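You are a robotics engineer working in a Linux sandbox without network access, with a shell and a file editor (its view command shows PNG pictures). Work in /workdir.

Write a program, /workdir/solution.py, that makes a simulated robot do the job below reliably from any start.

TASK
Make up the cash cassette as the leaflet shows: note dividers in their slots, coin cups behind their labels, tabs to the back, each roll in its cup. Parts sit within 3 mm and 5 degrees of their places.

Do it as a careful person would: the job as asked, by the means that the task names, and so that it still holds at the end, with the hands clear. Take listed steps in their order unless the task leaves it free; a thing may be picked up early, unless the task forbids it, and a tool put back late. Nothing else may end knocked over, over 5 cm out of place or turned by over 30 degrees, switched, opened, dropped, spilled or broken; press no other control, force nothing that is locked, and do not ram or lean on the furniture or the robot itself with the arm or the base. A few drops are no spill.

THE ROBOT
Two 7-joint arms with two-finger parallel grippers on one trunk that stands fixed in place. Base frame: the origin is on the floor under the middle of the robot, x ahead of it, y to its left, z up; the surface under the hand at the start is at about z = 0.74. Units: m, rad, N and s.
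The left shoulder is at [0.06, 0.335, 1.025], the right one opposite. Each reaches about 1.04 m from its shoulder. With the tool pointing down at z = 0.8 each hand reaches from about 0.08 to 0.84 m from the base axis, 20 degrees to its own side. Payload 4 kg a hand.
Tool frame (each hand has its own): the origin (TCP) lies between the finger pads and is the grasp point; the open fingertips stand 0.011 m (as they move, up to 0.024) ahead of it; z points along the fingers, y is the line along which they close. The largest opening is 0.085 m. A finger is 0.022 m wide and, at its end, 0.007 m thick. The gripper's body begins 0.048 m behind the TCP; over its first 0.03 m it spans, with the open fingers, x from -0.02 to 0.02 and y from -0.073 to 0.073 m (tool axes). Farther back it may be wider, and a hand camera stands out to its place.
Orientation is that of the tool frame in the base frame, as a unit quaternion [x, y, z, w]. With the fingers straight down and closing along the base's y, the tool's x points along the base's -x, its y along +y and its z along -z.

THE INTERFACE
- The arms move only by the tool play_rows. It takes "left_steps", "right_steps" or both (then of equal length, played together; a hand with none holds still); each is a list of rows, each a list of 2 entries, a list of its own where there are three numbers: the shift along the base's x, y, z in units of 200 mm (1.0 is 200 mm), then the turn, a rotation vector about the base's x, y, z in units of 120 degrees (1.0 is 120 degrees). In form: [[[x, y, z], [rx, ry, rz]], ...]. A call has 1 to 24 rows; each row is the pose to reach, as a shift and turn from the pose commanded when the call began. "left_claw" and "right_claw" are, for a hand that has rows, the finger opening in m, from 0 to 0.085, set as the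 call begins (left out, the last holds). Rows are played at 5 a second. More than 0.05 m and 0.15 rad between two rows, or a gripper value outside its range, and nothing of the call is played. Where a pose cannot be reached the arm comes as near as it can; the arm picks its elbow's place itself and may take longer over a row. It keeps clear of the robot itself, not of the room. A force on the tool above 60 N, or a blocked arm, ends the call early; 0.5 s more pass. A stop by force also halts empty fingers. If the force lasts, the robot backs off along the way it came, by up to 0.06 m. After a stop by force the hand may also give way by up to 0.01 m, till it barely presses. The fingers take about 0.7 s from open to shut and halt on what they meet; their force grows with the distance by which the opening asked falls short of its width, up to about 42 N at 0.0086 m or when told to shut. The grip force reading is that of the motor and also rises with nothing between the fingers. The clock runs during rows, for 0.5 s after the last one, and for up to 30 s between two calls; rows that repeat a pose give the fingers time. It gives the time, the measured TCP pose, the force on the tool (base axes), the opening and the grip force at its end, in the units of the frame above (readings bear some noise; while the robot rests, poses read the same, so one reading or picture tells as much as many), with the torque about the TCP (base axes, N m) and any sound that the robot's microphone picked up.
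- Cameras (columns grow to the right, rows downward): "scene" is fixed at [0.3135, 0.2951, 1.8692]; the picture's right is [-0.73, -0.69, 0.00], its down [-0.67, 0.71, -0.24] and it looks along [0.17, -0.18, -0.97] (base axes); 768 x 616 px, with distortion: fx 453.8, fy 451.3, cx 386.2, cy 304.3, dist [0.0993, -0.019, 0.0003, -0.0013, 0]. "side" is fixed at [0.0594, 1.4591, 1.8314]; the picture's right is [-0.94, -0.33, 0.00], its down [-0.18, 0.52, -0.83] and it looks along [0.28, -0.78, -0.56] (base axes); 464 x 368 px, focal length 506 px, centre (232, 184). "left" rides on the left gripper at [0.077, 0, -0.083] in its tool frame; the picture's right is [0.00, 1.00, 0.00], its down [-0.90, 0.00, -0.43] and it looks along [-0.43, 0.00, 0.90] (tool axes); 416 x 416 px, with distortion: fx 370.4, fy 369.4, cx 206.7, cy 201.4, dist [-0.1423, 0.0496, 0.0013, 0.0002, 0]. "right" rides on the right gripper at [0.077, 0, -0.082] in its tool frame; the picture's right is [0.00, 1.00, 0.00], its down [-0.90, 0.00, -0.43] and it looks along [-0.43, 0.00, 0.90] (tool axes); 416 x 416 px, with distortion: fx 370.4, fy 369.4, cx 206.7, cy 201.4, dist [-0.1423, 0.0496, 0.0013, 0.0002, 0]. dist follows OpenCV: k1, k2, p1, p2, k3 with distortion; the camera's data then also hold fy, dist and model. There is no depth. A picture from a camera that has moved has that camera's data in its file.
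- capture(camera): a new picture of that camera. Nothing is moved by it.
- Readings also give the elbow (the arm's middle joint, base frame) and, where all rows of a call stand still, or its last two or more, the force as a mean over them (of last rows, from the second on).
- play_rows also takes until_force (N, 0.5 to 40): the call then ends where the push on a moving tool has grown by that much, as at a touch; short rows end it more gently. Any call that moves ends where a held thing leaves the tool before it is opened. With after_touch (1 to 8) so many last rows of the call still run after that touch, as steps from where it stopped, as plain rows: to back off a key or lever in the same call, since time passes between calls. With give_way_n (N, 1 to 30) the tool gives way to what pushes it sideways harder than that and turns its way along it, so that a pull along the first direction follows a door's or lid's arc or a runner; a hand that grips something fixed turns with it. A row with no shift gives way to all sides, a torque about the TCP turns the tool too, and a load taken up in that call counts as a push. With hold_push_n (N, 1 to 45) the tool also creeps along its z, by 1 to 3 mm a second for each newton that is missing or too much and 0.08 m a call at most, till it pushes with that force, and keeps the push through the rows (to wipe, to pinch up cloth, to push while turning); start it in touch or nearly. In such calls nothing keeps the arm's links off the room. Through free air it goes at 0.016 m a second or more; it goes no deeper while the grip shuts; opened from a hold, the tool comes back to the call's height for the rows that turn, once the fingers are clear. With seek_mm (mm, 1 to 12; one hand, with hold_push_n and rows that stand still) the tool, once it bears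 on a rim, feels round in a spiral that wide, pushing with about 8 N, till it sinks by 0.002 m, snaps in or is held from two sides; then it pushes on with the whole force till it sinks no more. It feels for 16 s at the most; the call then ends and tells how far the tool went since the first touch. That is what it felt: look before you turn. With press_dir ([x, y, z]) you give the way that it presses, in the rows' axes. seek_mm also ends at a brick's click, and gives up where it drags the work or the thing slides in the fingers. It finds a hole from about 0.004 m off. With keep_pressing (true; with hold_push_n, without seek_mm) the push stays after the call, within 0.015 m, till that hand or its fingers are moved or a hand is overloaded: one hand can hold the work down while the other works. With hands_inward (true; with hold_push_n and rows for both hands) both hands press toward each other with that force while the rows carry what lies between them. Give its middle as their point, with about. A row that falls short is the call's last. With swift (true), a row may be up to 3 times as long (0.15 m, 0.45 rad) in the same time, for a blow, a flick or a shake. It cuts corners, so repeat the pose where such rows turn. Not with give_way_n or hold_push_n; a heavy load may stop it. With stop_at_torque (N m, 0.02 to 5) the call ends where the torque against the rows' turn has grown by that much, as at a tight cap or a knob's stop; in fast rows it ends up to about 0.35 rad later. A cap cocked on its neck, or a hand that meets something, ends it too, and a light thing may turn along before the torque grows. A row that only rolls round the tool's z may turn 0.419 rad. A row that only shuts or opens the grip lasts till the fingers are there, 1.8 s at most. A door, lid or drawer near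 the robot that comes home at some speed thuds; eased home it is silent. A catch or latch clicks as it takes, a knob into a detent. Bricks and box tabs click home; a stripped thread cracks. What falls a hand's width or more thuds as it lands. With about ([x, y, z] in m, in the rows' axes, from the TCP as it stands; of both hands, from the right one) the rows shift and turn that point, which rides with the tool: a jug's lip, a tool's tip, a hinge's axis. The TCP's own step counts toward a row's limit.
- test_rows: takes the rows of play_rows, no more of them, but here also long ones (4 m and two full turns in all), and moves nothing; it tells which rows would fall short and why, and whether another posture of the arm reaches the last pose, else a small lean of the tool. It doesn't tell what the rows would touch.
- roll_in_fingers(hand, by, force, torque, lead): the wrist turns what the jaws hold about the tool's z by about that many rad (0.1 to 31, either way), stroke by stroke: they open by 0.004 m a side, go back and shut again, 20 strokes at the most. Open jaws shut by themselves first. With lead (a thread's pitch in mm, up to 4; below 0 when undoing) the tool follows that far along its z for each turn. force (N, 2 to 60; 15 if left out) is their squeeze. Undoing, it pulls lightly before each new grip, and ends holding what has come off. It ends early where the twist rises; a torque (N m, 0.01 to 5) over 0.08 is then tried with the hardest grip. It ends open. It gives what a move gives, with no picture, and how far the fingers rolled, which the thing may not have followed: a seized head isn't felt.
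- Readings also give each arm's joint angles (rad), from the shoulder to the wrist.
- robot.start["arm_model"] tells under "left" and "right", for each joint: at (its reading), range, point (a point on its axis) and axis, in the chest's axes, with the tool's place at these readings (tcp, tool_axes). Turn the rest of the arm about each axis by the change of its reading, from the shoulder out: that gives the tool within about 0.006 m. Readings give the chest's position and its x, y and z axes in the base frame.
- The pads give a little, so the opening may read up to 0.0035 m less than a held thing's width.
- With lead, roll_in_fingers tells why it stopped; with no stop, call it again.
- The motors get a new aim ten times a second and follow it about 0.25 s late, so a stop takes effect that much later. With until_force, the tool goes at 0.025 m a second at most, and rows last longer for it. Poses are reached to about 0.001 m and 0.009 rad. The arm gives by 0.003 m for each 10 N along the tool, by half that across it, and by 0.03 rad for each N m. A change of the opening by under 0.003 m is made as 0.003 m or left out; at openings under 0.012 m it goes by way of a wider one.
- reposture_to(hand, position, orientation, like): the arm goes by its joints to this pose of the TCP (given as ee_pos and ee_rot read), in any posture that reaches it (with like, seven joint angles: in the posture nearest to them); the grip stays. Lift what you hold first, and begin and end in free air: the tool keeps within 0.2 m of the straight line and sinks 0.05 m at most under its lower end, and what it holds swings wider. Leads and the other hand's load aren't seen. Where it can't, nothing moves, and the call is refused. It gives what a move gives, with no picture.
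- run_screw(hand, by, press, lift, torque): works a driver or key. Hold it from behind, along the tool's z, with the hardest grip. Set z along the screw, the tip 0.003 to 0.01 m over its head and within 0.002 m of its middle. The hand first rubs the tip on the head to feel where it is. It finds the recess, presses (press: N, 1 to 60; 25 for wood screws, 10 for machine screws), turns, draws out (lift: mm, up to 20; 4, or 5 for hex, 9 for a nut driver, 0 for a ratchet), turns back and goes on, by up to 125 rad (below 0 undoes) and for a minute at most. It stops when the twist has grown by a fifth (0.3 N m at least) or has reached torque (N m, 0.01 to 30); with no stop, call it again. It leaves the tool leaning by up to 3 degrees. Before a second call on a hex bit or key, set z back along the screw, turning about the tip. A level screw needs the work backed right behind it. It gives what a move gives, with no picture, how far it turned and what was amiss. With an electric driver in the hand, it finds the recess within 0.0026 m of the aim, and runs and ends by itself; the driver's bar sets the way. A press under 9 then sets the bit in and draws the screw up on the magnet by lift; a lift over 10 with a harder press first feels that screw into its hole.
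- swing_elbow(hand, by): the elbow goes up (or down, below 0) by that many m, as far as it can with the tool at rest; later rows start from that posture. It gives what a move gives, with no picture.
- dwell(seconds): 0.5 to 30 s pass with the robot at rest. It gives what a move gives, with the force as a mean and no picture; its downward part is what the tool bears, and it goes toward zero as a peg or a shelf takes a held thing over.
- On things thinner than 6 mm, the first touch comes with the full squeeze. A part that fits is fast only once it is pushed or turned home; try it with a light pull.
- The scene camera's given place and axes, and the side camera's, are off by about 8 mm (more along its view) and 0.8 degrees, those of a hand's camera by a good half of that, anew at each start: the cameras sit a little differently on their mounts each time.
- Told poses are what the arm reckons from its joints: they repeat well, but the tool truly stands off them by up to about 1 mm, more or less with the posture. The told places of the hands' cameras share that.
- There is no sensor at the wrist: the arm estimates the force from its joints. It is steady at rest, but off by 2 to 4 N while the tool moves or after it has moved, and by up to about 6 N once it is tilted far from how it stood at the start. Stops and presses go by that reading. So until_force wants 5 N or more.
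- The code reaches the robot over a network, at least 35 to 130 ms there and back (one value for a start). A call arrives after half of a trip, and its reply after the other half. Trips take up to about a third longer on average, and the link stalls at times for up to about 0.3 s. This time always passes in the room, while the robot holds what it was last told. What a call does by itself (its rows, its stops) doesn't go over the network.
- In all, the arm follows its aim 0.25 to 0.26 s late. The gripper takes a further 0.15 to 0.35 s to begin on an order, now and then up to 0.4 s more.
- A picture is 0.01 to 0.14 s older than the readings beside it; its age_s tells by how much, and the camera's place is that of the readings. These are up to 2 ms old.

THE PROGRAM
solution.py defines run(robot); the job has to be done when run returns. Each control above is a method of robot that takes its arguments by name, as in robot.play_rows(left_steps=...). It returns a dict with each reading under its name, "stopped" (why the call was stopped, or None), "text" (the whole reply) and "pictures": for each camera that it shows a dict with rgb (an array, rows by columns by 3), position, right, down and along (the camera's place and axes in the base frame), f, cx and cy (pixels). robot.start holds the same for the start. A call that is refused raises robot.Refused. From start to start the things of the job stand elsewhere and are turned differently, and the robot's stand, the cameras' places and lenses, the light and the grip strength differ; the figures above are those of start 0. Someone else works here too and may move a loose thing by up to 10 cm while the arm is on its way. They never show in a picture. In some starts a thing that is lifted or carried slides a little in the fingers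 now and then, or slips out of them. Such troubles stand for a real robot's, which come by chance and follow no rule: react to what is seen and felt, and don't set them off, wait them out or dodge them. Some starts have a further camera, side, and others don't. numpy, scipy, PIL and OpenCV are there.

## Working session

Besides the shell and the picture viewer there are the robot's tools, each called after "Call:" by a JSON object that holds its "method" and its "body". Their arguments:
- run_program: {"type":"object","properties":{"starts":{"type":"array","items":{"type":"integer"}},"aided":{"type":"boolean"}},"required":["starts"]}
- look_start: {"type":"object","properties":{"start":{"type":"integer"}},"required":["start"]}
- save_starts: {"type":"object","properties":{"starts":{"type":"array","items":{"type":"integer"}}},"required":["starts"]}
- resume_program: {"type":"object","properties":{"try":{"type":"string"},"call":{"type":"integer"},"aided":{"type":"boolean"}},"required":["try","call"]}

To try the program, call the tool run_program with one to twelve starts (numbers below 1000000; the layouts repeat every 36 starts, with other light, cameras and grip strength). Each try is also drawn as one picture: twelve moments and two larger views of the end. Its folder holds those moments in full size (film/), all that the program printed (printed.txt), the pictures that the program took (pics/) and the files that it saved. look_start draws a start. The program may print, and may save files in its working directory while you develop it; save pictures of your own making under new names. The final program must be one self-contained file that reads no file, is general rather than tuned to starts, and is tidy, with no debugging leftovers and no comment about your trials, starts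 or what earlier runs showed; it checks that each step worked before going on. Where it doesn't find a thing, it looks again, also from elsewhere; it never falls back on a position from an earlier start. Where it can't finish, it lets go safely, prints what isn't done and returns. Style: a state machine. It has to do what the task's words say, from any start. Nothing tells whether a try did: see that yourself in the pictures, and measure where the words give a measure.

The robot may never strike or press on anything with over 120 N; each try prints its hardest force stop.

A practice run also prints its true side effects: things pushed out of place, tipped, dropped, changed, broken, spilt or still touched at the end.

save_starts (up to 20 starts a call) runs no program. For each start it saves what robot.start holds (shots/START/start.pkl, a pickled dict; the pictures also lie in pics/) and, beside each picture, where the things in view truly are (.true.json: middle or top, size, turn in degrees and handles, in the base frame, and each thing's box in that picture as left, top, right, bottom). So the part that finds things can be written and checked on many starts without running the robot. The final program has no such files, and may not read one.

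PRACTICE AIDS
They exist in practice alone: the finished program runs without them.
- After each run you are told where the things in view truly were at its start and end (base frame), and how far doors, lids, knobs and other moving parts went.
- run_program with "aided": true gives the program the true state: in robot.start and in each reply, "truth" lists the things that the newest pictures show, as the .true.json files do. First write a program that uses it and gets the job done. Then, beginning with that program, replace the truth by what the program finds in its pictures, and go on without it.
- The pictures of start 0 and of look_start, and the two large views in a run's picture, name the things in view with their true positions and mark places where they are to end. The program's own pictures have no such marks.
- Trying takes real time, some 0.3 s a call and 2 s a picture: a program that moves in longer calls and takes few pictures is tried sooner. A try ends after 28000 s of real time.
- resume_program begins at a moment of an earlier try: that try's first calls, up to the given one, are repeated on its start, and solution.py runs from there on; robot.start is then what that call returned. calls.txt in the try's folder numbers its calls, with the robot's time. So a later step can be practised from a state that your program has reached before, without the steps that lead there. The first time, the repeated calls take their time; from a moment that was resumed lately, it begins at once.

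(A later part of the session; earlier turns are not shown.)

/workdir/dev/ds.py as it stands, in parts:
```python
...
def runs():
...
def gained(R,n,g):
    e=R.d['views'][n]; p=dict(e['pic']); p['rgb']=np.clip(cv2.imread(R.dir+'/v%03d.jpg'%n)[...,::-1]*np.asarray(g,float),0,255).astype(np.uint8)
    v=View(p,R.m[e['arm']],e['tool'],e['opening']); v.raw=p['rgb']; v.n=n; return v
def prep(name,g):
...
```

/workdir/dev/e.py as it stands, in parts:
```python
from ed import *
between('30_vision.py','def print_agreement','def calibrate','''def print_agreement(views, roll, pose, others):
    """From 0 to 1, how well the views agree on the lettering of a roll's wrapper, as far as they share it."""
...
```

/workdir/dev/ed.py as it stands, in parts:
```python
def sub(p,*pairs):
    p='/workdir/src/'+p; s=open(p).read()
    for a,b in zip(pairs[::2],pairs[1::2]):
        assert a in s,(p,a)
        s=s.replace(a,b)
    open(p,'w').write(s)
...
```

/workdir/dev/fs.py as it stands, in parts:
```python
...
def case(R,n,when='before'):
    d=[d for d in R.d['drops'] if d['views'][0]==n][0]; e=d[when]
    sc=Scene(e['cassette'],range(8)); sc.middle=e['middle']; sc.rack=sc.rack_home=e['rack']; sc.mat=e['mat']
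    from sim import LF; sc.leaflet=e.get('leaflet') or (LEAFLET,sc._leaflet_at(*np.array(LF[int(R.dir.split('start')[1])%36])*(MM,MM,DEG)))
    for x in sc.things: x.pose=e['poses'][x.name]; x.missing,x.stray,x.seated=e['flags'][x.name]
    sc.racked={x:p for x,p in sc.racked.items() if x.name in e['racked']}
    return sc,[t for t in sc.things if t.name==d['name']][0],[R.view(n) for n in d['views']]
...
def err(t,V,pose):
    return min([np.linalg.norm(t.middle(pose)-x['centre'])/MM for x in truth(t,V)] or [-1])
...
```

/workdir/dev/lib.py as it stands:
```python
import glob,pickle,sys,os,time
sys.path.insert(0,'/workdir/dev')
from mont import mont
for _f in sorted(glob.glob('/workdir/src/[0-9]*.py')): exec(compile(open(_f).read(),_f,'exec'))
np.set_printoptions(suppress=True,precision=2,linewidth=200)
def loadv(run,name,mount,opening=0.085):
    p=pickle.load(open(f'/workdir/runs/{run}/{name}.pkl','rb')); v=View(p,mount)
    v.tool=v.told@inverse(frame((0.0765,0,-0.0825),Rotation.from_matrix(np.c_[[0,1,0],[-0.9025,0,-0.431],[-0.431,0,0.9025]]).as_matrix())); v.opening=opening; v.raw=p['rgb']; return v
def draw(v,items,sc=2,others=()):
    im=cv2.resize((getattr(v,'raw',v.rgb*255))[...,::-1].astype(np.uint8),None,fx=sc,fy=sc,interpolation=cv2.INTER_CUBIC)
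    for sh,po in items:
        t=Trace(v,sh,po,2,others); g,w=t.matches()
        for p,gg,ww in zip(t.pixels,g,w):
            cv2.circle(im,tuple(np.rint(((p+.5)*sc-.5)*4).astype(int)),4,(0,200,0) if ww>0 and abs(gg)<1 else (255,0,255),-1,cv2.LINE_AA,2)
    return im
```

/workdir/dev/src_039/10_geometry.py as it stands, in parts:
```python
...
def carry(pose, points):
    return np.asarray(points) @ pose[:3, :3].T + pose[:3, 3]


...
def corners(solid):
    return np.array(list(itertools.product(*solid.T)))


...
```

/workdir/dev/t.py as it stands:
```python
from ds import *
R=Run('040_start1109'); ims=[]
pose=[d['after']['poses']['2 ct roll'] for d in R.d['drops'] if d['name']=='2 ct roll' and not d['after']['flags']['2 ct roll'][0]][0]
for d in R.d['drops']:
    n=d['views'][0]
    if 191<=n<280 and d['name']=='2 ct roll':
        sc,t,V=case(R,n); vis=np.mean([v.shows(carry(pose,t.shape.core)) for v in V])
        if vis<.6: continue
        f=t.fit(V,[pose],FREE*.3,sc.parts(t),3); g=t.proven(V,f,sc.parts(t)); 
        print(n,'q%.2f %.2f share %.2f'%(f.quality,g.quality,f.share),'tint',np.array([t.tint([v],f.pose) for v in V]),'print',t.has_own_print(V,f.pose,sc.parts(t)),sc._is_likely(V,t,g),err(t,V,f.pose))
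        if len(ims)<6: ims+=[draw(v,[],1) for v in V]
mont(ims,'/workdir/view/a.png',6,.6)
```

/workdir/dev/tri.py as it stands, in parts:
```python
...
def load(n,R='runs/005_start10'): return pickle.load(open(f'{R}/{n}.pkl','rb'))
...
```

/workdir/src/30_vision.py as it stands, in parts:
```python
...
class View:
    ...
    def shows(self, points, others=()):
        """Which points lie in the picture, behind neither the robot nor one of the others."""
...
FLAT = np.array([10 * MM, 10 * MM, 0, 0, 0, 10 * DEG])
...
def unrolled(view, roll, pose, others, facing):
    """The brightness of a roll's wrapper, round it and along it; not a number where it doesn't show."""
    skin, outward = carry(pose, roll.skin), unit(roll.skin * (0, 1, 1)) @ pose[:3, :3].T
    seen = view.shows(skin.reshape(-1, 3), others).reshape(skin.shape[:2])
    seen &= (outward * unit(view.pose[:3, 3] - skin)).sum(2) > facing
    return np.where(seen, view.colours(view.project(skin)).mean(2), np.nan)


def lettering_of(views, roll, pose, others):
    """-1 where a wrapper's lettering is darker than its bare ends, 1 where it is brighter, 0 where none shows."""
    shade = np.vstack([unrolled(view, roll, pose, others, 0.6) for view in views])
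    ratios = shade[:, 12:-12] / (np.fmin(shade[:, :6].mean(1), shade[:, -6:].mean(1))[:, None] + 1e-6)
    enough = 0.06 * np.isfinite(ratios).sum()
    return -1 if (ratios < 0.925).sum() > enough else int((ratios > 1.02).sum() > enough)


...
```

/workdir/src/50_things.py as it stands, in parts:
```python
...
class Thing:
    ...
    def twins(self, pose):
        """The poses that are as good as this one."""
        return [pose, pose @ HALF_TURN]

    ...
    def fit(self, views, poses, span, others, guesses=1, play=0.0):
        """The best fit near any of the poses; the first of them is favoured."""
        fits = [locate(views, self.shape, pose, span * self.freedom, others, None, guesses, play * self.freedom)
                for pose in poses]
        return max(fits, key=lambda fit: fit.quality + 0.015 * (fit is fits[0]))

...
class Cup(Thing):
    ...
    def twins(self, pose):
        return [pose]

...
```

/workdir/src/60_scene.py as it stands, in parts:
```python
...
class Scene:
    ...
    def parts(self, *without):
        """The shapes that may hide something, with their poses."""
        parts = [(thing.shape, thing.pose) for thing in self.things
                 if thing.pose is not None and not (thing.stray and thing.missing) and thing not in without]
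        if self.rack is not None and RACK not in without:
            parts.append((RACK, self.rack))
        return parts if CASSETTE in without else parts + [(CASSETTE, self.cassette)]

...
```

```bash
cd /workdir && cat src/80_job.py
```

```text
# ---------------------------------------------------------------- the state machine

class State(Enum):
    SET_UP = auto()
    CHOOSE = auto()
    FIND = auto()
    HUNT = auto()
    PLAN = auto()
    PULL_RACK = auto()
    DRAG = auto()
    GRASP = auto()
    CARRY = auto()
    HAND_OVER = auto()
    ALIGN = auto()
    LOWER = auto()
    SET_DOWN = auto()
    CHECK = auto()
    SEEK_CASSETTE = auto()
    REVIEW = auto()
    RETURN_RACK = auto()
    INSPECT = auto()
    FINISH = auto()
    DONE = auto()


MOST_TRIES = 16
SIDESTEPS = np.array([0, 0, 0.7, -0.7, 1.4, -1.4]) * MM  # for each attempt at a seat
CASSETTE_SPOTS = [(0.58, 0.0), (0.5, 0.15), (0.5, -0.15), (0.66, 0.0)]
CALIBRATION_VIEWS = [  # x and y of the spot on the cassette, distance, spin, pitch
    (-0.08, 0.06, 0.28, 70, 0), (-0.08, 0.06, 0.26, 0, 0), (-0.08, 0.06, 0.28, -100, 0),
    (-0.08, -0.06, 0.22, 0, 30), (0.04, 0.06, 0.26, 0, 30)]
SEARCH_SPOTS = {"left": [(0.0, 0.36), (0.12, 0.36), (-0.08, 0.5), (0.1, 0.55), (-0.08, 0.25), (0.0, 0.05)],
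                "right": [(-0.04, -0.32), (0.17, -0.31), (-0.06, -0.47), (0.12, -0.48), (0.05, -0.22), (0.0, -0.05)]}


class Job:
    def __init__(self, robot):
        readings = dict(robot.start)
        self.robot = robot
        self.arms = {name: Arm(robot, name, readings) for name in ("left", "right")}
        self.arm = self.arms["right"]
        self.scene = self.thing = self.plan = self.shove = self.drag = None
        self.views = []               # in which the thing was last found
        self.grip = None              # the tool's pose in the frame of the thing that it holds
        self.mishap = False           # a load has slid or fallen, and may have upset what is seated
        self.blocked = self.inspections = self.pushes = 0

    def run(self):
        state = State.SET_UP
        while state is not State.DONE:
            state = getattr(self, "on_" + state.name.lower())()

    # ------------------------------------------------------------ moving and looking

    def other(self, arm):
        return self.arms["left" if arm.name == "right" else "right"]

    def travel(self, arm, goal, height=CLEAR_HEIGHT, **options):
        """Go up, across and down, round the front of the leaflet."""
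        start, end = at_least(arm.pose, height), at_least(goal, height)
        return arm.move(start, *(round_leaflet(arm, self.scene, start, end) if self.scene else []), end, goal, **options)

    def park(self, arm):
        if apart(arm.pose, arm.rest)[0] > 0.02:
            self.travel(arm, arm.rest)
        if arm.is_twisted():
            arm.straighten(arm.rest)

    def use(self, arm):
        self.park(self.other(arm))
        self.arm = arm

    def look_at(self, arm, target, distance, slant=(0, 5), spin=0):
        """A picture from about that far, the line of sight turned from plumb by so many degrees about x and y."""
        bulk = Bulk([self.scene.leaflet, (hand_boxes(WIDE), self.other(arm).pose)])
        options = [(abs(aside) / 15 + abs(ahead) / 25 + abs(more) / 60 + farther / 0.05,
                    arm.viewpoint(target, distance + farther, turn(*np.add(slant, (aside, -ahead)) * DEG)
                                  @ attitude((spin + more) * DEG, PLUMB)))
                   for aside, ahead, more, farther in itertools.product(
                       (0, 10, -10), range(-20, 41, 10), (0, 30, -30), (0, 0.05, 0.12))]
        poses = [pose for _, pose in sorted(options, key=lambda option: option[0] + arm.strain(option[1]))]
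        pose = next((pose for pose in poses if bulk.room(
            hand_boxes(WIDE), raised(pose, -0.03), UP * 0.09, enough=0.02) > 0.015), poses[0])
        if not near(arm.pose, pose, 0.01, 3 * DEG):
            self.travel(arm, pose, claw=WIDE)
        view = arm.look()
        view.cover(hand_boxes(self.other(arm).opening), self.other(arm).pose)
        return view

    def survey(self, thing, spot, distance=0.27):
        """Look at a spot from three sides, for the thing and whatever else lies there."""
        aside = spot[1] - self.scene.middle[1, 3]
        self.use(self.other(self.arm) if aside * self.arm.side < -0.12 else self.arm)
        self.views = [self.look_at(self.arm, np.r_[spot[:2], TABLE + 0.025], distance, slant)
                      for slant in ((-21, 12), (0, -20), (21, 12))]
        if not self.scene.confirm_cassette(self.views):
            self.seek_cassette(self.arm)
        return self.scene.survey(self.views, thing)

    def seek_cassette(self, arm):
        """Look at the whole cassette; True where it has been moved."""
        moved = self.scene.seek_cassette([self.look_at(arm, carry(self.scene.cassette, (0, y, 0.02)), 0.46)
                                          for y in both_ways(0.06)])
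        self.mishap |= moved
        return moved

    def look_over(self):
        """Look once more at all that has been seated; True where it all still is."""
        seated = unseen = [thing for thing in self.scene.things if thing.seated]
        while unseen:
            group = [thing.seat[:3, 3] for thing in unseen if apart(thing.seat, unseen[0].seat)[0] < 0.135]
            seen = self.survey(unseen[0], np.mean(group, 0), 0.29)
            unseen = [thing for thing in unseen if thing not in seen]
        self.mishap = False
        return all(thing.seated for thing in seated)

    def search(self, arm, things, distance=0.43):
        """Look over the table from one spot after another until none of the things is missing."""
        for x, y in SEARCH_SPOTS[arm.name]:
            if any(thing.missing for thing in things):
                self.use(arm)
                self.scene.update(self.look_at(arm, carry(self.scene.middle, (x, y, 0.02)), distance), things)

    def calibrate_camera(self, arm):
        """Find the cassette, and by views of it how the hand's camera sits; gives its pose and its labels."""
        for x, y in CASSETTE_SPOTS:
            self.travel(arm, arm.viewpoint(np.array([x, y, TABLE + 0.02]), 0.46, attitude(0, PLUMB)), claw=WIDE)
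            views = [arm.look()]
            cassette = find_cassette(views[0])
            if cassette is None:
                continue
            cassette = on_table(cassette)
            for x, y, distance, spin, pitch in CALIBRATION_VIEWS:
                spot = carry(cassette, (x, y * arm.side, 0.02))
                self.travel(arm, arm.viewpoint(spot, distance, attitude(spin * DEG * arm.side, pitch * DEG)))
                views.append(arm.look())
            span = np.array([20 * MM, 20 * MM, 10 * MM, 0, 0, 1.5 * DEG])
            fits = [locate([view], CASSETTE, cassette, span, slack=FREE) for view in views]
            for _ in range(2):
                cassette = calibrate(views, [fit.pose for fit in fits])
                fits = [refine([view], CASSETTE, cassette, FREE) for view in views]
            qualities = [refine(views, CASSETTE, cassette @ slip, SNUG / 10).quality for slip in [np.eye(4), *WHOLE_BAYS]]
            if qualities[0] > max(0.55, *qualities[1:]):
                arm.mount.white = white_of(views[0], cassette)
                return cassette, read_labels(views, cassette)
            arm.mount = Mount()
        return None, None

    def look_for_leaflet(self, arm):
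        for sides, slant in (((0.1, -0.02), 45), ((0.2, 0.1), 35), ((-0.02, -0.14), 35)):
            if self.scene.find_leaflet([self.look_at(arm, carry(self.scene.middle, (0.34, y, 0.17)), 0.52, (0, -slant))
                                        for y in sides]):
                return

    def look_at_seat(self, aside=0):
        """A picture from the working hand, and one from the side; none where the cassette isn't in its place."""
        helper = self.other(self.arm)
        side = self.look_at(helper, np.r_[self.thing.seat[:2, 3], TABLE + 0.065], 0.31 + 0.07 * aside,
                            (-47 * helper.side, -15 * aside), 90 * helper.side)
        views = [self.arm.look(), side]
        return views if self.scene.follow_cassette(*views) else []

    # ------------------------------------------------------------ holding

    def holds(self, plan=None):
        plan = plan or self.plan
        return max(plan.grasp.width - 5 * MM, 0.8 * MM) < plan.arm.opening < plan.grasp.width + 3 * MM

    def measure_grip(self, views, looseness=1):
        """See where the thing sits in the fingers; it slides in the plane of the pads, and mostly downward."""
        thing, across = self.thing, np.abs(self.grip[:3, 1]) > 0.7
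        span = np.r_[10 * MM * ~across, 10 * DEG * across]
        play = np.r_[1.5 * MM * across, 0.8 * DEG * ~across] * looseness
        thing.pose = self.arm.pose @ inverse(self.grip)
        poses = [thing.pose @ turn(x=skew * DEG) for skew in (both_ways(0, 8, 16, 24) if self.plan.grasp.grope else [0])]
        others = self.scene.parts(thing)
        outline = thing.fit(views, poses, span, others, 3, play)
        fit = thing.proven(views, outline, others)
        if fit.quality < 0.7:
            taken = self.arm.pose @ inverse(self.plan.grasp.pose)
            searches = [([raised(taken, -sag * MM)], span) for sag in (0, 12, 24)]
            searches.append(([raised(pose, -10 * MM) for pose in poses], span * 2.5))
            far = max((thing.proven(views, thing.fit(views, *where, others, 5, play), others) for where in searches),
                      key=Fit.merit)
            fit = far if far.quality > max(fit.quality + 0.05, 0.65) else fit
        seen = fit.quality > 0.5 or (outline.quality > 0.65 and near(outline.pose, thing.pose, 3 * MM, 3 * DEG))
        self.mishap |= not (seen and near(fit.pose, thing.pose, 8 * MM, 8 * DEG))
        if seen:
            thing.pose, self.grip = fit.pose, inverse(fit.pose) @ self.arm.pose
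        return seen

    def let_go(self, back=UP * 0.02):
        self.arm.set_fingers(self.plan.grasp.opening)
        clear = frame(back) @ self.arm.pose
        self.arm.move(clear, at_least(clear, CLEAR_HEIGHT + 0.02), pace=STEADY)

    # ------------------------------------------------------------ the states

    def on_set_up(self):
        for arm in self.arms.values():
            arm.straighten(arm.rest)
        for arm in self.arms.values():
            self.use(arm)
            cassette, bays = self.calibrate_camera(arm)
            if cassette is None:
                return State.FINISH
            if not self.scene:
                self.scene = Scene(cassette, bays)
                self.look_for_leaflet(arm)
            arm.offset = (self.scene.middle - cassette)[:3, 3]
            self.search(arm, [thing for thing in self.scene.things if thing.hand == arm.name])
        return State.CHOOSE

    def on_choose(self):
        """Take the things in the leaflet's order; one that can't be got at waits for the others of its kind."""
        last = self.thing
        if isinstance(last, Roll) and last.seated and last.centrings < 3 and np.linalg.norm(last.way_to_middle()) > 2.3 * MM:
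            last.centrings += 1
            self.drag = plan_centring(self.arms[last.hand], last, self.scene.bulk(last))
            return State.DRAG if self.drag else State.CHOOSE
        undone = [thing for thing in self.scene.things if not thing.seated]
        if not undone or any(thing.tries >= MOST_TRIES for thing in undone):
            return State.RETURN_RACK
        if self.mishap and last.seated:
            return State.REVIEW
        self.thing = min((thing for thing in undone if type(thing) is type(undone[0])), key=lambda thing: thing.postponed)
        self.thing.tries += 1
        return State.HUNT if self.thing.stray else State.FIND

    def on_find(self):
        """Look for a thing that is expected to rest as it was laid out."""
        scene, thing, arm = self.scene, self.thing, self.arms[self.thing.hand]
        for distance in (0.43, 0.43, 0.33):
            self.search(arm, [thing], distance)
            if not thing.missing:
                self.use(arm)
                self.views = [self.look_at(arm, thing.middle(thing.pose), 0.24)]
                scene.update(self.views[0], [other for other in scene.things if not other.seated
                                             and (other.pose is None or apart(other.pose, thing.pose)[0] < 0.2)])
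            if not thing.missing:
                return State.PLAN
        return State.HUNT

    def on_hunt(self):
        """Look for a thing that may lie anyhow: where it was last seen, round there, then everywhere."""
        scene, thing = self.scene, self.thing
        scene.racked.pop(thing, None)
        thing.stray = True
        spots = [carry(scene.middle, (x, y, 0)) for x, y in itertools.product((-0.07, 0.07, 0.2), np.arange(-4, 5) * 0.15)]
        looks = [(spot, 0.3) for spot in spots]
        if thing.pose is not None:
            last = thing.middle(thing.pose)
            looks = [(last, 0.27), (last, 0.36)] + sorted(looks, key=lambda look: np.linalg.norm(look[0] - last))
        for spot, distance in looks:
            self.survey(thing, spot, distance)
            if not thing.missing and (distance > 0.27 or np.linalg.norm((thing.middle(thing.pose) - spot)[:2]) > 0.06):
                thing.missing = not thing.vain_hunts  # at first, a sighting from afar earns no trust
                self.survey(thing, thing.middle(thing.pose))
            if not thing.missing:
                return State.CHOOSE if thing.seated else State.PLAN
        thing.tries += MOST_TRIES // 3
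        thing.postponed += thing.vain_hunts
        thing.vain_hunts += 1
        return State.CHOOSE

    def on_plan(self):
        scene, thing, arms = self.scene, self.thing, [self.arm, self.other(self.arm)]
        if not scene.is_covered(thing, thing.seat):
            planner = plan_unracking if thing in scene.racked else plan_move
            self.plan = None if thing.stray else planner(self.arm, thing, thing.pose, [*thing.grasps()], scene.bulk(thing))
            if not self.plan and thing in scene.racked:
                self.shove = plan_pull(self.arm, scene)
                if self.shove:
                    return State.PULL_RACK
            self.plan = self.plan or plan_recovery(arms, thing, scene)
            if self.plan:
                thing.pose = self.plan.pose
                return State.GRASP
            self.drag = None if thing in scene.racked else plan_freeing(arms, thing, scene)
            if self.drag:
                return State.DRAG
        thing.postponed += 1
        return State.CHOOSE

    def drive_rack(self, shove):
        start = shove.path[0]
        self.travel(self.arm, raised(start, HOVER), claw=shove.opening)
        if self.arm.feel(raised(start, 8 * MM)):
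            self.arm.feel(start, pace=CREEP)
        short = self.arm.pose[2, 3] - start[2, 3]
        if short < 4 * MM:
            self.arm.feel(*(raised(tool, short) for tool in shove.path[1:]), force=15.0)
        self.scene.move_rack(on_table(self.arm.pose @ inverse(shove.path[-1]) @ shove.end))
        back = self.arm.pose @ inverse(shove.path[1]) @ start
        self.arm.move(back, at_least(back, CLEAR_HEIGHT), pace=STEADY)
        self.scene.follow_rack(self.look_at(self.arm, self.scene.rack[:3, 3], 0.27))

    def on_pull_rack(self):
        self.drive_rack(self.shove)
        return State.CHOOSE

    def on_drag(self):
        thing, drag = self.thing, self.drag
        arm, tool = drag.arm, drag.tool
        self.use(arm)
        thing.drags.append(drag)
        if self.travel(arm, raised(tool, HOVER), CLEAR_HEIGHT + 0.06, claw=drag.opening) and arm.feel(raised(tool, 5 * MM)):
            free = arm.feel(raised(tool, -drag.grope), pace=CREEP)
            start = raised(arm.pose, -drag.bearing) if drag.bearing else tool if free else raised(arm.pose, 0.5 * MM)
            arm.move(start, pace=CREEP)
            arm.feel(frame(drag.stroke + unit(drag.stroke) * MM) @ start, pace=CREEP, force=15.0 if drag.bearing else TOUCH)
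            if not drag.bearing:
                arm.move(frame(-unit(drag.stroke) * 4 * MM) @ arm.pose, pace=CREEP)
        arm.move(raised(arm.pose, 5 * MM), at_least(arm.pose, CLEAR_HEIGHT + 0.02), pace=STEADY)
        if thing.seated:
            arm.set_fingers(WIDE)
            return State.CHECK
        thing.stray = True
        return State.CHOOSE

    def look_again(self):
        """From just above the thing, correct its pose; False where it doesn't lie as it was thought to."""
        scene, thing, last = self.scene, self.thing, self.arm.look()
        shape, poses, others, span = thing.shape, thing.rivals(thing.pose), scene.parts(thing), FLAT * 0.3
        if thing.stray:
            poses, span = [thing.pose], FREE * thing.freedom * 0.15
        if thing in scene.racked:
            shape, poses, others = RACK, [scene.rack], scene.parts(RACK)
        fits = [locate([*self.views, last], shape, pose, span, others) for pose in poses]
        fit = max(fits, key=lambda fit: fit.quality)
        if refine([last], shape, fit.pose, SNUG / 2, others).quality < 0.45 - 0.04 * (thing.tries - 1):
            return False
        thing.pose = fit.pose @ inverse(poses[0]) @ thing.pose
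        if thing.stray:
            scene.settle(thing)
        return fit is fits[0]

    def on_grasp(self):
        thing, plan = self.thing, self.plan
        arm, grasp = plan.arm, plan.grasp
        self.use(arm)
        if not self.travel(arm, frame(plan.back) @ plan.tool, CLEAR_HEIGHT + 0.06 * thing.stray, claw=grasp.opening):
            thing.misgrasps.append(plan.tool)
            return State.CHOOSE
        if not self.look_again():
            return State.CHOOSE
        tool = thing.pose @ grasp.pose
        if arm.feel(frame(plan.back * 0.8) @ tool, tool) or apart(arm.pose, tool)[0] < grasp.spare:
            if grasp.grope:
                arm.feel(tool @ shift(z=grasp.grope), pace=CREEP)
            arm.set_fingers(0.0)
            if self.holds():
                self.grip, self.blocked = inverse(thing.pose) @ arm.pose, 0
                return State.CARRY
            if arm.opening < MM:
                thing.blanks.append(thing.middle(thing.pose))
        self.let_go(plan.back)
        thing.misgrasps.append(tool)
        thing.stray = thing.stray or len(thing.misgrasps) > 1 + (thing in self.scene.racked)
        return State.CHOOSE

    def on_carry(self):
        arm, thing, relay = self.arm, self.thing, self.plan.relay
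        route = plan_route(arm, self.scene, thing, self.grip, [[relay.pose]] if relay else thing.routes(thing.seat))
        if relay:
            route.append(relay.pose @ self.grip)
        self.scene.racked.pop(thing, None)
        if arm.feel(raised(arm.pose, 0.02), force=20.0) and arm.move(*route, pace=STEADY, swift=True) and self.holds():
            return State.HAND_OVER if relay else State.ALIGN
        if self.holds():
            thing.misgrasps.append(self.plan.tool)
        return State.SET_DOWN

    def on_hand_over(self):
        giver, thing, relay = self.arm, self.thing, self.plan.relay
        taker, hover = relay.arm, shift(z=-HOVER)
        self.travel(taker, relay.tool @ hover @ hover, claw=relay.grasp.opening)
        for _ in range(5):
            views = [giver.look(), taker.look()]
            for view, arm in zip(views, (taker, giver)):
                view.cover(hand_boxes(arm.opening), arm.pose)
            if not (self.holds() and self.measure_grip(views, 3)):
                break
            tool = thing.pose @ relay.grasp.pose
            if near(taker.pose, tool @ hover, 6 * MM, 5 * DEG) and taker.feel(tool @ hover, tool):
                taker.set_fingers(0.0)
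                if self.holds(relay):
                    self.let_go((thing.pose @ inverse(self.plan.pose))[:3, :3] @ self.plan.back * 1.5)
                    self.use(taker)
                    self.plan, self.grip = relay, relay.grasp.pose
                    return State.CARRY
                taker.set_fingers(relay.grasp.opening)
            taker.move(tool @ hover, pace=STEADY)
        taker.move(taker.pose @ hover, pace=STEADY)
        self.use(giver)
        return State.SET_DOWN

    def way_in(self):
        """The tool's poses from above the seat down to where the thing is let go."""
        thing = self.thing
        height = release_height(self.scene.bulk(thing), grasping_boxes(self.plan.grasp), thing.seat @ self.grip, 0.1)
        height = np.clip(height, 0.5 * MM, thing.drop + 6 * MM)
        steps = thing.entry(self.blocked)
        return [thing.seat @ shift(y=SIDESTEPS[self.blocked]) @ step @ self.grip
                for step in (at_least(steps[0], height + 3 * MM), *steps[1:], shift(*steps[-1][:2, 3], height))]

    def on_align(self):
        arm = self.arm
        for look in range(4):
            views = self.look_at_seat(look // 2)
            if not self.holds():
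                return State.SET_DOWN
            if not views:
                continue
            seen = self.measure_grip(views)
            mouth = self.way_in()[0]
            if np.linalg.norm((mouth - arm.pose)[:2, 3]) > 0.05:
                return State.CARRY
            there = near(arm.pose, mouth, 2 * MM, 2 * DEG)
            arm.feel(at_least(arm.pose, mouth[2, 3]), at_least(mouth, arm.pose[2, 3]), mouth)
            if there and seen:
                break
        return State.LOWER if views else State.SEEK_CASSETTE

    def on_lower(self):
        arm, (mouth, *steps, last) = self.arm, self.way_in()
        if self.holds() and (not steps or (arm.feel(steps[0], pace=CREEP) and arm.move(*steps[1:], pace=CREEP))):
            arm.feel(last, pace=CREEP * 1.5)
        if not self.holds():
            return State.SET_DOWN
        if arm.pose[2, 3] < max(last[2, 3] + 3 * MM, (self.thing.seat @ self.grip)[2, 3] + 11 * MM):
            self.let_go()
            return State.CHECK
        self.blocked += 1
        if self.blocked == len(SIDESTEPS):
            return State.SET_DOWN
        arm.move(at_least(arm.pose, mouth[2, 3] + 8 * MM), pace=SLOW)
        return State.ALIGN

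    def on_set_down(self):
        """The thing has slipped out, or can't be brought farther: then it is lowered till it rests."""
        arm, thing = self.arm, self.thing
        if self.holds():
            arm.feel(raised(arm.pose, TABLE - thing.foot(arm.pose @ inverse(self.grip))))
        thing.pose = arm.pose @ inverse(self.grip)
        thing.missing = thing.stray = self.mishap = True
        self.let_go()
        return State.CHOOSE

    def on_check(self):
        thing = self.thing
        thing.pose, thing.stray, thing.seated = thing.seat, False, False
        views = self.look_at_seat() or self.look_at_seat(1)
        if not views:
            return State.SEEK_CASSETTE
        fit = thing.fit(views, thing.rivals(thing.seat), thing.play, self.scene.parts(thing), 1, SNUG / 2)
        fit = thing.proven(views, fit, self.scene.parts(thing))
        if fit.quality > 0.75 and thing.tint(views, fit.pose) > thing.coloured / 2:
            thing.pose = fit.pose
            thing.seated = thing.is_home()
        return State.CHOOSE if thing.seated else State.HUNT

    def on_seek_cassette(self):
        """With the working hand aside, look at the whole cassette; if it hasn't moved, it only showed badly."""
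        scene, arm = self.scene, self.arm
        aside = shift(y=scene.cassette[1, 3] + 0.33 * arm.side - arm.pose[1, 3])
        self.travel(arm, aside @ at_least(arm.pose, CLEAR_HEIGHT + 0.05), CLEAR_HEIGHT + 0.05, pace=STEADY)
        if not self.seek_cassette(self.other(arm)):
            scene.plain -= 0.1
        self.use(arm)
        self.thing.pose = arm.pose @ inverse(self.grip) if self.holds() else self.thing.seat
        return State.CARRY if self.holds() else State.HUNT

    def on_review(self):
        self.look_over()
        return State.CHOOSE

    def on_return_rack(self):
        scene = self.scene
        if scene.rack is None or self.pushes == 3 or rack_astray(scene, scene.rack) < 0.5:
            return State.INSPECT
        self.pushes += 1
        self.use(self.arms["right"])
        scene.follow_rack(self.look_at(self.arm, scene.rack[:3, 3], 0.27))
        shove = plan_push(self.arm, scene)
        if shove:
            self.drive_rack(shove)
        return State.RETURN_RACK

    def on_inspect(self):
        self.inspections += 1
        return State.FINISH if self.look_over() or self.inspections == 3 else State.CHOOSE

    def on_finish(self):
        for arm in (self.arm, self.other(self.arm)):
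            self.park(arm)
        undone = [thing.name for thing in self.scene.things if not thing.seated] if self.scene else ["everything"]
        print("Not done: " + ", ".join(undone) if undone else "The cassette is made up.")
        return State.DONE


def run(robot):
    Job(robot).run()
```

```bash
cd /workdir/dev && cat ds.py && cat fs.py && cat rv.py && ls ../runs | tail -30
```

```text
from fs import *
from multiprocessing import Pool
def runs():
    best={}
    for run in sorted(glob.glob('../runs/0*')):
        if int(run.split('/')[-1][:3])<14: continue
        try:
            R=Run(run.split('/')[-1])
            if R.d.get('setup'): best[int(run.split('start')[1])]=run.split('/')[-1]
        except Exception as e: pass
    return [v for k,v in sorted(best.items())]
def gained(R,n,g):
    e=R.d['views'][n]; p=dict(e['pic']); p['rgb']=np.clip(cv2.imread(R.dir+'/v%03d.jpg'%n)[...,::-1]*np.asarray(g,float),0,255).astype(np.uint8)
    v=View(p,R.m[e['arm']],e['tool'],e['opening']); v.raw=p['rgb']; v.n=n; return v
def prep(name,g):
    R=Run(name); sc=setup(R); first={}
    for h in('left','right'):
        n=[k for k,v in R.d['views'].items() if v['arm']==h and k>2]
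        R.m[h].white=white_of(gained(R,n[0],g),sc.cassette)
        spot=carry(sc.middle,(*SEARCH_SPOTS[h][0],.02)); first[h]=next(k for k in n[6:] if np.linalg.norm(R.view(k).project(spot)-208)<25)
    if name=='029_start355':
        a,b=sc.things[15],sc.things[17]; a.pose=b.pose.copy(); a.pose[:3,3]=(.6425,-.4142,.761); b.pose=shift(.0105,.0495)@b.pose
    return R,sc,first
from rv import *
NM=dict(zip(COINS,['one cent','two cent','five cent','ten cent','twenty cent','fifty cent','one euro','two euro']))
class FA(Arm):
    def __init__(s,n): s.name=n; s.side=1 if n=='left' else -1
A={n:FA(n) for n in('left','right')}
def gs(p):
    if not p: return 'NONE'
    g=p.grasp; return 'c%.1f %s w%.0f tip%s z%s'%(p.cost,p.arm.name[0],g.width/MM,np.rint(carry(g.pose,(0,0,tip_reach(g.width)))/MM).astype(int),np.round(g.pose[:3,2],1))+(' => '+gs(p.relay) if p.relay else '')
def case(R,n,when='before'):
    d=[d for d in R.d['drops'] if d['views'][0]==n][0]; e=d[when]
    sc=Scene(e['cassette'],range(8)); sc.middle=e['middle']; sc.rack=sc.rack_home=e['rack']; sc.mat=e['mat']
    from sim import LF; sc.leaflet=e.get('leaflet') or (LEAFLET,sc._leaflet_at(*np.array(LF[int(R.dir.split('start')[1])%36])*(MM,MM,DEG)))
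    for x in sc.things: x.pose=e['poses'][x.name]; x.missing,x.stray,x.seated=e['flags'][x.name]
    sc.racked={x:p for x,p in sc.racked.items() if x.name in e['racked']}
    return sc,[t for t in sc.things if t.name==d['name']][0],[R.view(n) for n in d['views']]
def setup(R):
    e=R.d['setup']; sc=Scene(e['cassette'],range(8)); sc.middle=e['middle']; sc.rack=sc.rack_home=e['rack']; sc.mat=e['mat']; sc.leaflet=e['leaflet']
    for x in sc.things: x.pose=e['poses'][x.name]; x.missing,x.stray,x.seated=e['flags'][x.name]
    return sc
def latest(pat='0*'):
    best={}
    for run in sorted(glob.glob('../runs/'+pat)):
        try:
            R=Run(run.split('/')[-1])
            if R.d['views'] and R.d['views'][1]['truth']: best[int(run.split('start')[1])]=R
        except Exception as e: pass
    return sorted(best.items())
def truth(t,V):
    n='note divider' if isinstance(t,Divider) else NM[t.name.rsplit(' ',1)[0]]+' '+t.name.rsplit(' ',1)[1]
    return [x for x in V[-1].truth or [] if x['name']==n]
def err(t,V,pose):
    return min([np.linalg.norm(t.middle(pose)-x['centre'])/MM for x in truth(t,V)] or [-1])
if __name__=='__main__':
    ims=[];L=[]
    for a in sys.argv[4:]:
        s,n,ks=(a+':012').split(':')[:3]; R=Run(sys.argv[1]+'_start'+s); sc,t,V=case(R,int(n),'after')
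        for k in ks: ims.append(draw(V[int(k)],[] if t.missing else [(t.shape,t.pose)],1,sc.parts(t))); L.append(a)
    mont(ims,'/workdir/view/a.png',int(sys.argv[2]),float(sys.argv[3]),L)
from lib import *
class Run:
    def __init__(s,name):
        s.dir=glob.glob(f'/workdir/runs/{name}')[0]; s.d=pickle.load(open(s.dir+'/data.pkl','rb')); s.m={}
        for h,(e,w) in s.d['mounts'].items(): m=Mount(); m.error,m.white=e,w; s.m[h]=m
        s.cas=s.d['cassette']
    def view(s,n,told=None,covers=None):
        e=s.d['views'][n]; p=dict(e['pic']); p['rgb']=cv2.imread(s.dir+'/v%03d.jpg'%n)[...,::-1]
        v=View(p,s.m[e['arm']],e['tool'],e['opening']); v.raw=p['rgb']; v.n=n; v.truth=e['truth']; v.tool=e['tool']; v.opening=e['opening']
        if told is not None: v.told,v.covers=told,covers
        return v
    def scene(s,f):
        sc=Scene(f.get('cassette',s.cas),range(8)); sc.rack=f['rack']
        for t in sc.things: t.pose=f['poses'][t.name]; t.missing=t.pose is None
        return sc
    def fit(s,n):
        f=[f for f in s.d['fits'] if n in [v[0] for v in f['views']]]
        if not f: return None
        f=f[-1]; sc=s.scene(f); t=[t for t in sc.things if t.name==f['name']][0]
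        return f,sc,t,[s.view(*v) for v in f['views']]
if __name__=='__main__':
    R=Run(sys.argv[1]); cols,scale=int(sys.argv[2]),float(sys.argv[3]); ims=[]
    for a in sys.argv[4:]:
        n=int(a.rstrip('r')); x=None if a.endswith('r') else R.fit(n)
        if x: f,sc,t,V=x; ims.append(draw([v for v in V if v.n==n][0],[(t.shape,f['pose'])],scale,sc.parts(t)))
        else: ims.append(draw(R.view(n),[],scale))
    mont(ims,'/workdir/view/a.png',cols,1,labels=sys.argv[4:])
033_start1001
033_start1003
033_start1008
033_start1018
033_start1022
033_start1031
033_start1036
033_start1040
033_start1050
033_start1054
033_start30
033_start355
039_start1022
039_start1073
039_start1075
039_start1093
039_start1109
039_start1110
039_start1114
039_start1125
039_start1153
039_start1154
040_start1017
040_start1022
040_start1080
040_start1087
040_start1109
040_start1112
040_start1117
040_start1125
```

```bash
cd /workdir/dev && cat > t2.py <<'E'
from ds import *
def stat(views,roll,pose,others):
    shade=np.vstack([unrolled(v,roll,pose,others,.6) for v in views])
    r=shade[:,12:-12]/(np.fmin(shade[:,:6].mean(1),shade[:,-6:].mean(1))[:,None]+1e-6)
    n=max(np.isfinite(r).sum(),1)
    return (r<.925).sum()/n,(r>1.02).sum()/n,(r>1.075).sum()/n,n
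def job(name):
    out=[]
    try: R=Run(name)
    except Exception: return out
    for d in R.d.get('drops',[]):
        if 'roll' not in d['name'] or 'after' not in d: continue
        m,st,se=d['after']['flags'][d['name']]
        if m or se: continue
        try: sc,t,V=case(R,d['views'][0],'after')
        except Exception as e: continue
        out.append((name,d['views'][0],t.name,t.lettering,*stat(V,t.shape,t.twins(t.pose)[0],sc.parts(t)),err(t,V,t.pose)))
    return out
if __name__=='__main__':
    N=[r.split('/')[-1] for r in sorted(glob.glob('../runs/0*')) if int(r.split('/')[-1][:3])>=22]
    with Pool(2) as P: O=sum(P.map(job,N),[])
    R=Run('040_start1109')
    pose=[d['after']['poses']['2 ct roll'] for d in R.d['drops'] if d['name']=='2 ct roll' and not d['after']['flags']['2 ct roll'][0]][0]
    for d in R.d['drops']:
        n=d['views'][0]
        if 191<=n<280 and d['name']=='2 ct roll':
            sc,t,V=case(R,n)
            if np.mean([v.shows(carry(pose,t.shape.core)) for v in V])>.6: print('X',n,np.round(stat(V,t.shape,t.twins(pose)[0],sc.parts(t)),2))
    pickle.dump(O,open('/tmp/let.pkl','wb'))
    print(len(O))
    for o in O:
        old=-1 if o[4]>.06 else int(o[5]>.06); new=-1 if o[4]>max(.06,o[6]) else int(o[5]>.06)
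        if old!=o[3] or new!=o[3]: print(o[:4],np.round(o[4:],2),old,new)
    for l in(-1,1): print(l,np.round(np.percentile([o[4:7] for o in O if o[3]==l],[0,5,50,95,100],axis=0),2).T)
E
OMP_NUM_THREADS=1 python3 t2.py
```

```text
multiprocessing.pool.RemoteTraceback: 
"""
Traceback (most recent call last):
  File "/workdir/dev/t2.py", line 11, in job
    for d in R.d.get('drops',[]):
             ~~~~~~~^^^^^^^^^^^^
TypeError: 'NoneType' object is not iterable
"""

The above exception was the direct cause of the following exception:

Traceback (most recent call last):
  File "/workdir/dev/t2.py", line 21, in <module>
    with Pool(2) as P: O=sum(P.map(job,N),[])
                             ~~~~~^^^^^^^
TypeError: 'NoneType' object is not iterable
```

```bash
cd /workdir/dev && sed -i "s/R.d.get('drops',\[\])/R.d.get('drops') or []/" t2.py && OMP_NUM_THREADS=1 python3 t2.py
```

```text
X 191 [   0.05    0.84    0.59 3755.  ]
X 194 [   0.03    0.86    0.64 3809.  ]
X 197 [   0.04    0.88    0.6  3720.  ]
X 200 [   0.04    0.9     0.6  3481.  ]
X 203 [   0.02    0.82    0.52 3110.  ]
X 209 [   0.23    0.23    0.1  1731.  ]
146
('027_start311', 233, '1 euro roll', -1) [   0.23    0.57    0.55 2112.     -1.  ] -1 1
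('028_start358', 136, '1 ct roll', -1) [   0.28    0.66    0.41 3978.      0.6 ] -1 1
('040_start1117', 443, '50 ct roll', 1) [   0.09    0.88    0.88 4185.     -1.  ] -1 1
-1 [[0.11 0.14 0.26 0.4  0.41]
 [0.   0.   0.05 0.56 0.66]
 [0.   0.   0.   0.13 0.55]]
1 [[0.   0.   0.   0.01 0.09]
 [0.18 0.33 0.61 0.94 1.  ]
 [0.13 0.17 0.33 0.78 0.99]]
```

```bash
cd /workdir/dev && python3 - <<'E'
import pickle,numpy as np
O=pickle.load(open('/tmp/let.pkl','rb'))
for l in(-1,1): print(l,np.round(np.sort([o[4]-.06-.1*o[5] for o in O if o[3]==l]),2)[[0,1,2,3,-4,-3,-2,-1]])
from ed import *
sub('30_vision.py','''    enough = 0.06 * np.isfinite(ratios).sum()
    return -1 if (ratios < 0.925).sum() > enough else int((ratios > 1.02).sum() > enough)
''','''    dark, bright, enough = (ratios < 0.925).sum(), (ratios > 1.02).sum(), 0.06 * np.isfinite(ratios).sum()
    return -1 if dark > enough + bright / 10 else int(bright > enough)
''')
E
./build.sh final; OMP_NUM_THREADS=1 python3 t.py; OMP_NUM_THREADS=1 timeout 540 python3 gt.py plain,bright 4
```

```text
-1 [0.01 0.02 0.07 0.07 0.31 0.33 0.33 0.35]
1 [-0.16 -0.16 -0.16 -0.16 -0.09 -0.09 -0.08 -0.06]
2350 solution.py
191 q0.76 0.78 share 0.89 tint [1. 1. 1.] print True True 1.327619926208024
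194 q0.81 0.81 share 0.89 tint [1. 1. 1.] print True True 0.864911703268962
197 q0.79 0.80 share 0.89 tint [1. 1. 1.] print True True 2.14230239292342
200 q0.78 0.80 share 0.91 tint [1. 1. 1.] print False True 1.3770285496801973
203 q0.82 0.83 share 0.88 tint [0.9  1.   0.91] print True True 0.5909600092783305
209 q0.86 0.82 share 0.67 tint [0.9 1.  0.9] print False True 0.4244836823215134
plain 29 {'-1 ct cup': 2, '-5 ct cup': 2, '-1 euro roll': 1} []
bright 29 {'-1 ct cup': 11, '-20 ct roll': 1, '-5 ct cup': 2} []
```

```bash
cd /workdir/dev && cat > t3.py <<'E'
from t2 import *
def job(name):
    try: R,sc,first=prep(name,1)
    except StopIteration: return []
    v=gained(R,first['right'],1); out=[]
    for t in sc.things[11:]:
        if t.pose is None or not v.shows(carry(t.pose,corners(t.shape.bounds))).all(): continue
        f=t.fit([v],[t.pose],FLAT*.3,[])
        out.append((name,0,t.name,t.lettering,*stat([v],t.shape,t.twins(f.pose)[0],())))
    return out
if __name__=='__main__':
    with Pool(2) as P: O=sum(P.map(job,runs()),[])
    pickle.dump(O,open('/tmp/let2.pkl','wb'))
    for k in (0,.05,.1):
      for l in(-1,1): print(k,l,len(O),np.round(np.sort([o[4]-.06-k*o[5] for o in O if o[3]==l]),3)[[0,1,2,3,-4,-3,-2,-1]])
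    for k in (.1,.2):
      for l in(-1,1): print('c',k,l,len(O),np.round(np.sort([o[4]-.06-k*o[6] for o in O if o[3]==l]),3)[[0,1,2,3,-4,-3,-2,-1]])
    O=pickle.load(open('/tmp/let.pkl','rb'))
    for k in (.1,.2):
      for l in(-1,1): print('stray c',k,l,len(O),np.round(np.sort([o[4]-.06-k*o[6] for o in O if o[3]==l]),3)[[0,1,2,3,-4,-3,-2,-1]])
E
OMP_NUM_THREADS=1 timeout 560 python3 t3.py
```

```text
0 -1 1016 [0.07 0.08 0.08 0.08 0.45 0.45 0.45 0.47]
0 1 1016 [-0.06 -0.06 -0.06 -0.06 -0.06 -0.06 -0.05 -0.05]
0.05 -1 1016 [0.06 0.07 0.08 0.08 0.45 0.45 0.45 0.47]
0.05 1 1016 [-0.11 -0.11 -0.11 -0.11 -0.07 -0.07 -0.07 -0.07]
0.1 -1 1016 [0.03 0.07 0.08 0.08 0.45 0.45 0.45 0.47]
0.1 1 1016 [-0.16 -0.15 -0.15 -0.15 -0.08 -0.08 -0.08 -0.08]
c 0.1 -1 1016 [0.07 0.07 0.08 0.08 0.45 0.45 0.45 0.47]
c 0.1 1 1016 [-0.13 -0.12 -0.12 -0.12 -0.07 -0.07 -0.07 -0.07]
c 0.2 -1 1016 [0.05 0.07 0.08 0.08 0.45 0.45 0.45 0.47]
c 0.2 1 1016 [-0.21 -0.18 -0.18 -0.17 -0.09 -0.09 -0.09 -0.09]
stray c 0.1 -1 146 [0.05 0.07 0.08 0.08 0.31 0.34 0.34 0.35]
stray c 0.1 1 146 [-0.16 -0.16 -0.15 -0.14 -0.08 -0.07 -0.07 -0.06]
stray c 0.2 -1 146 [0.05 0.06 0.07 0.08 0.31 0.34 0.34 0.35]
stray c 0.2 1 146 [-0.26 -0.25 -0.24 -0.21 -0.09 -0.09 -0.09 -0.09]
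```

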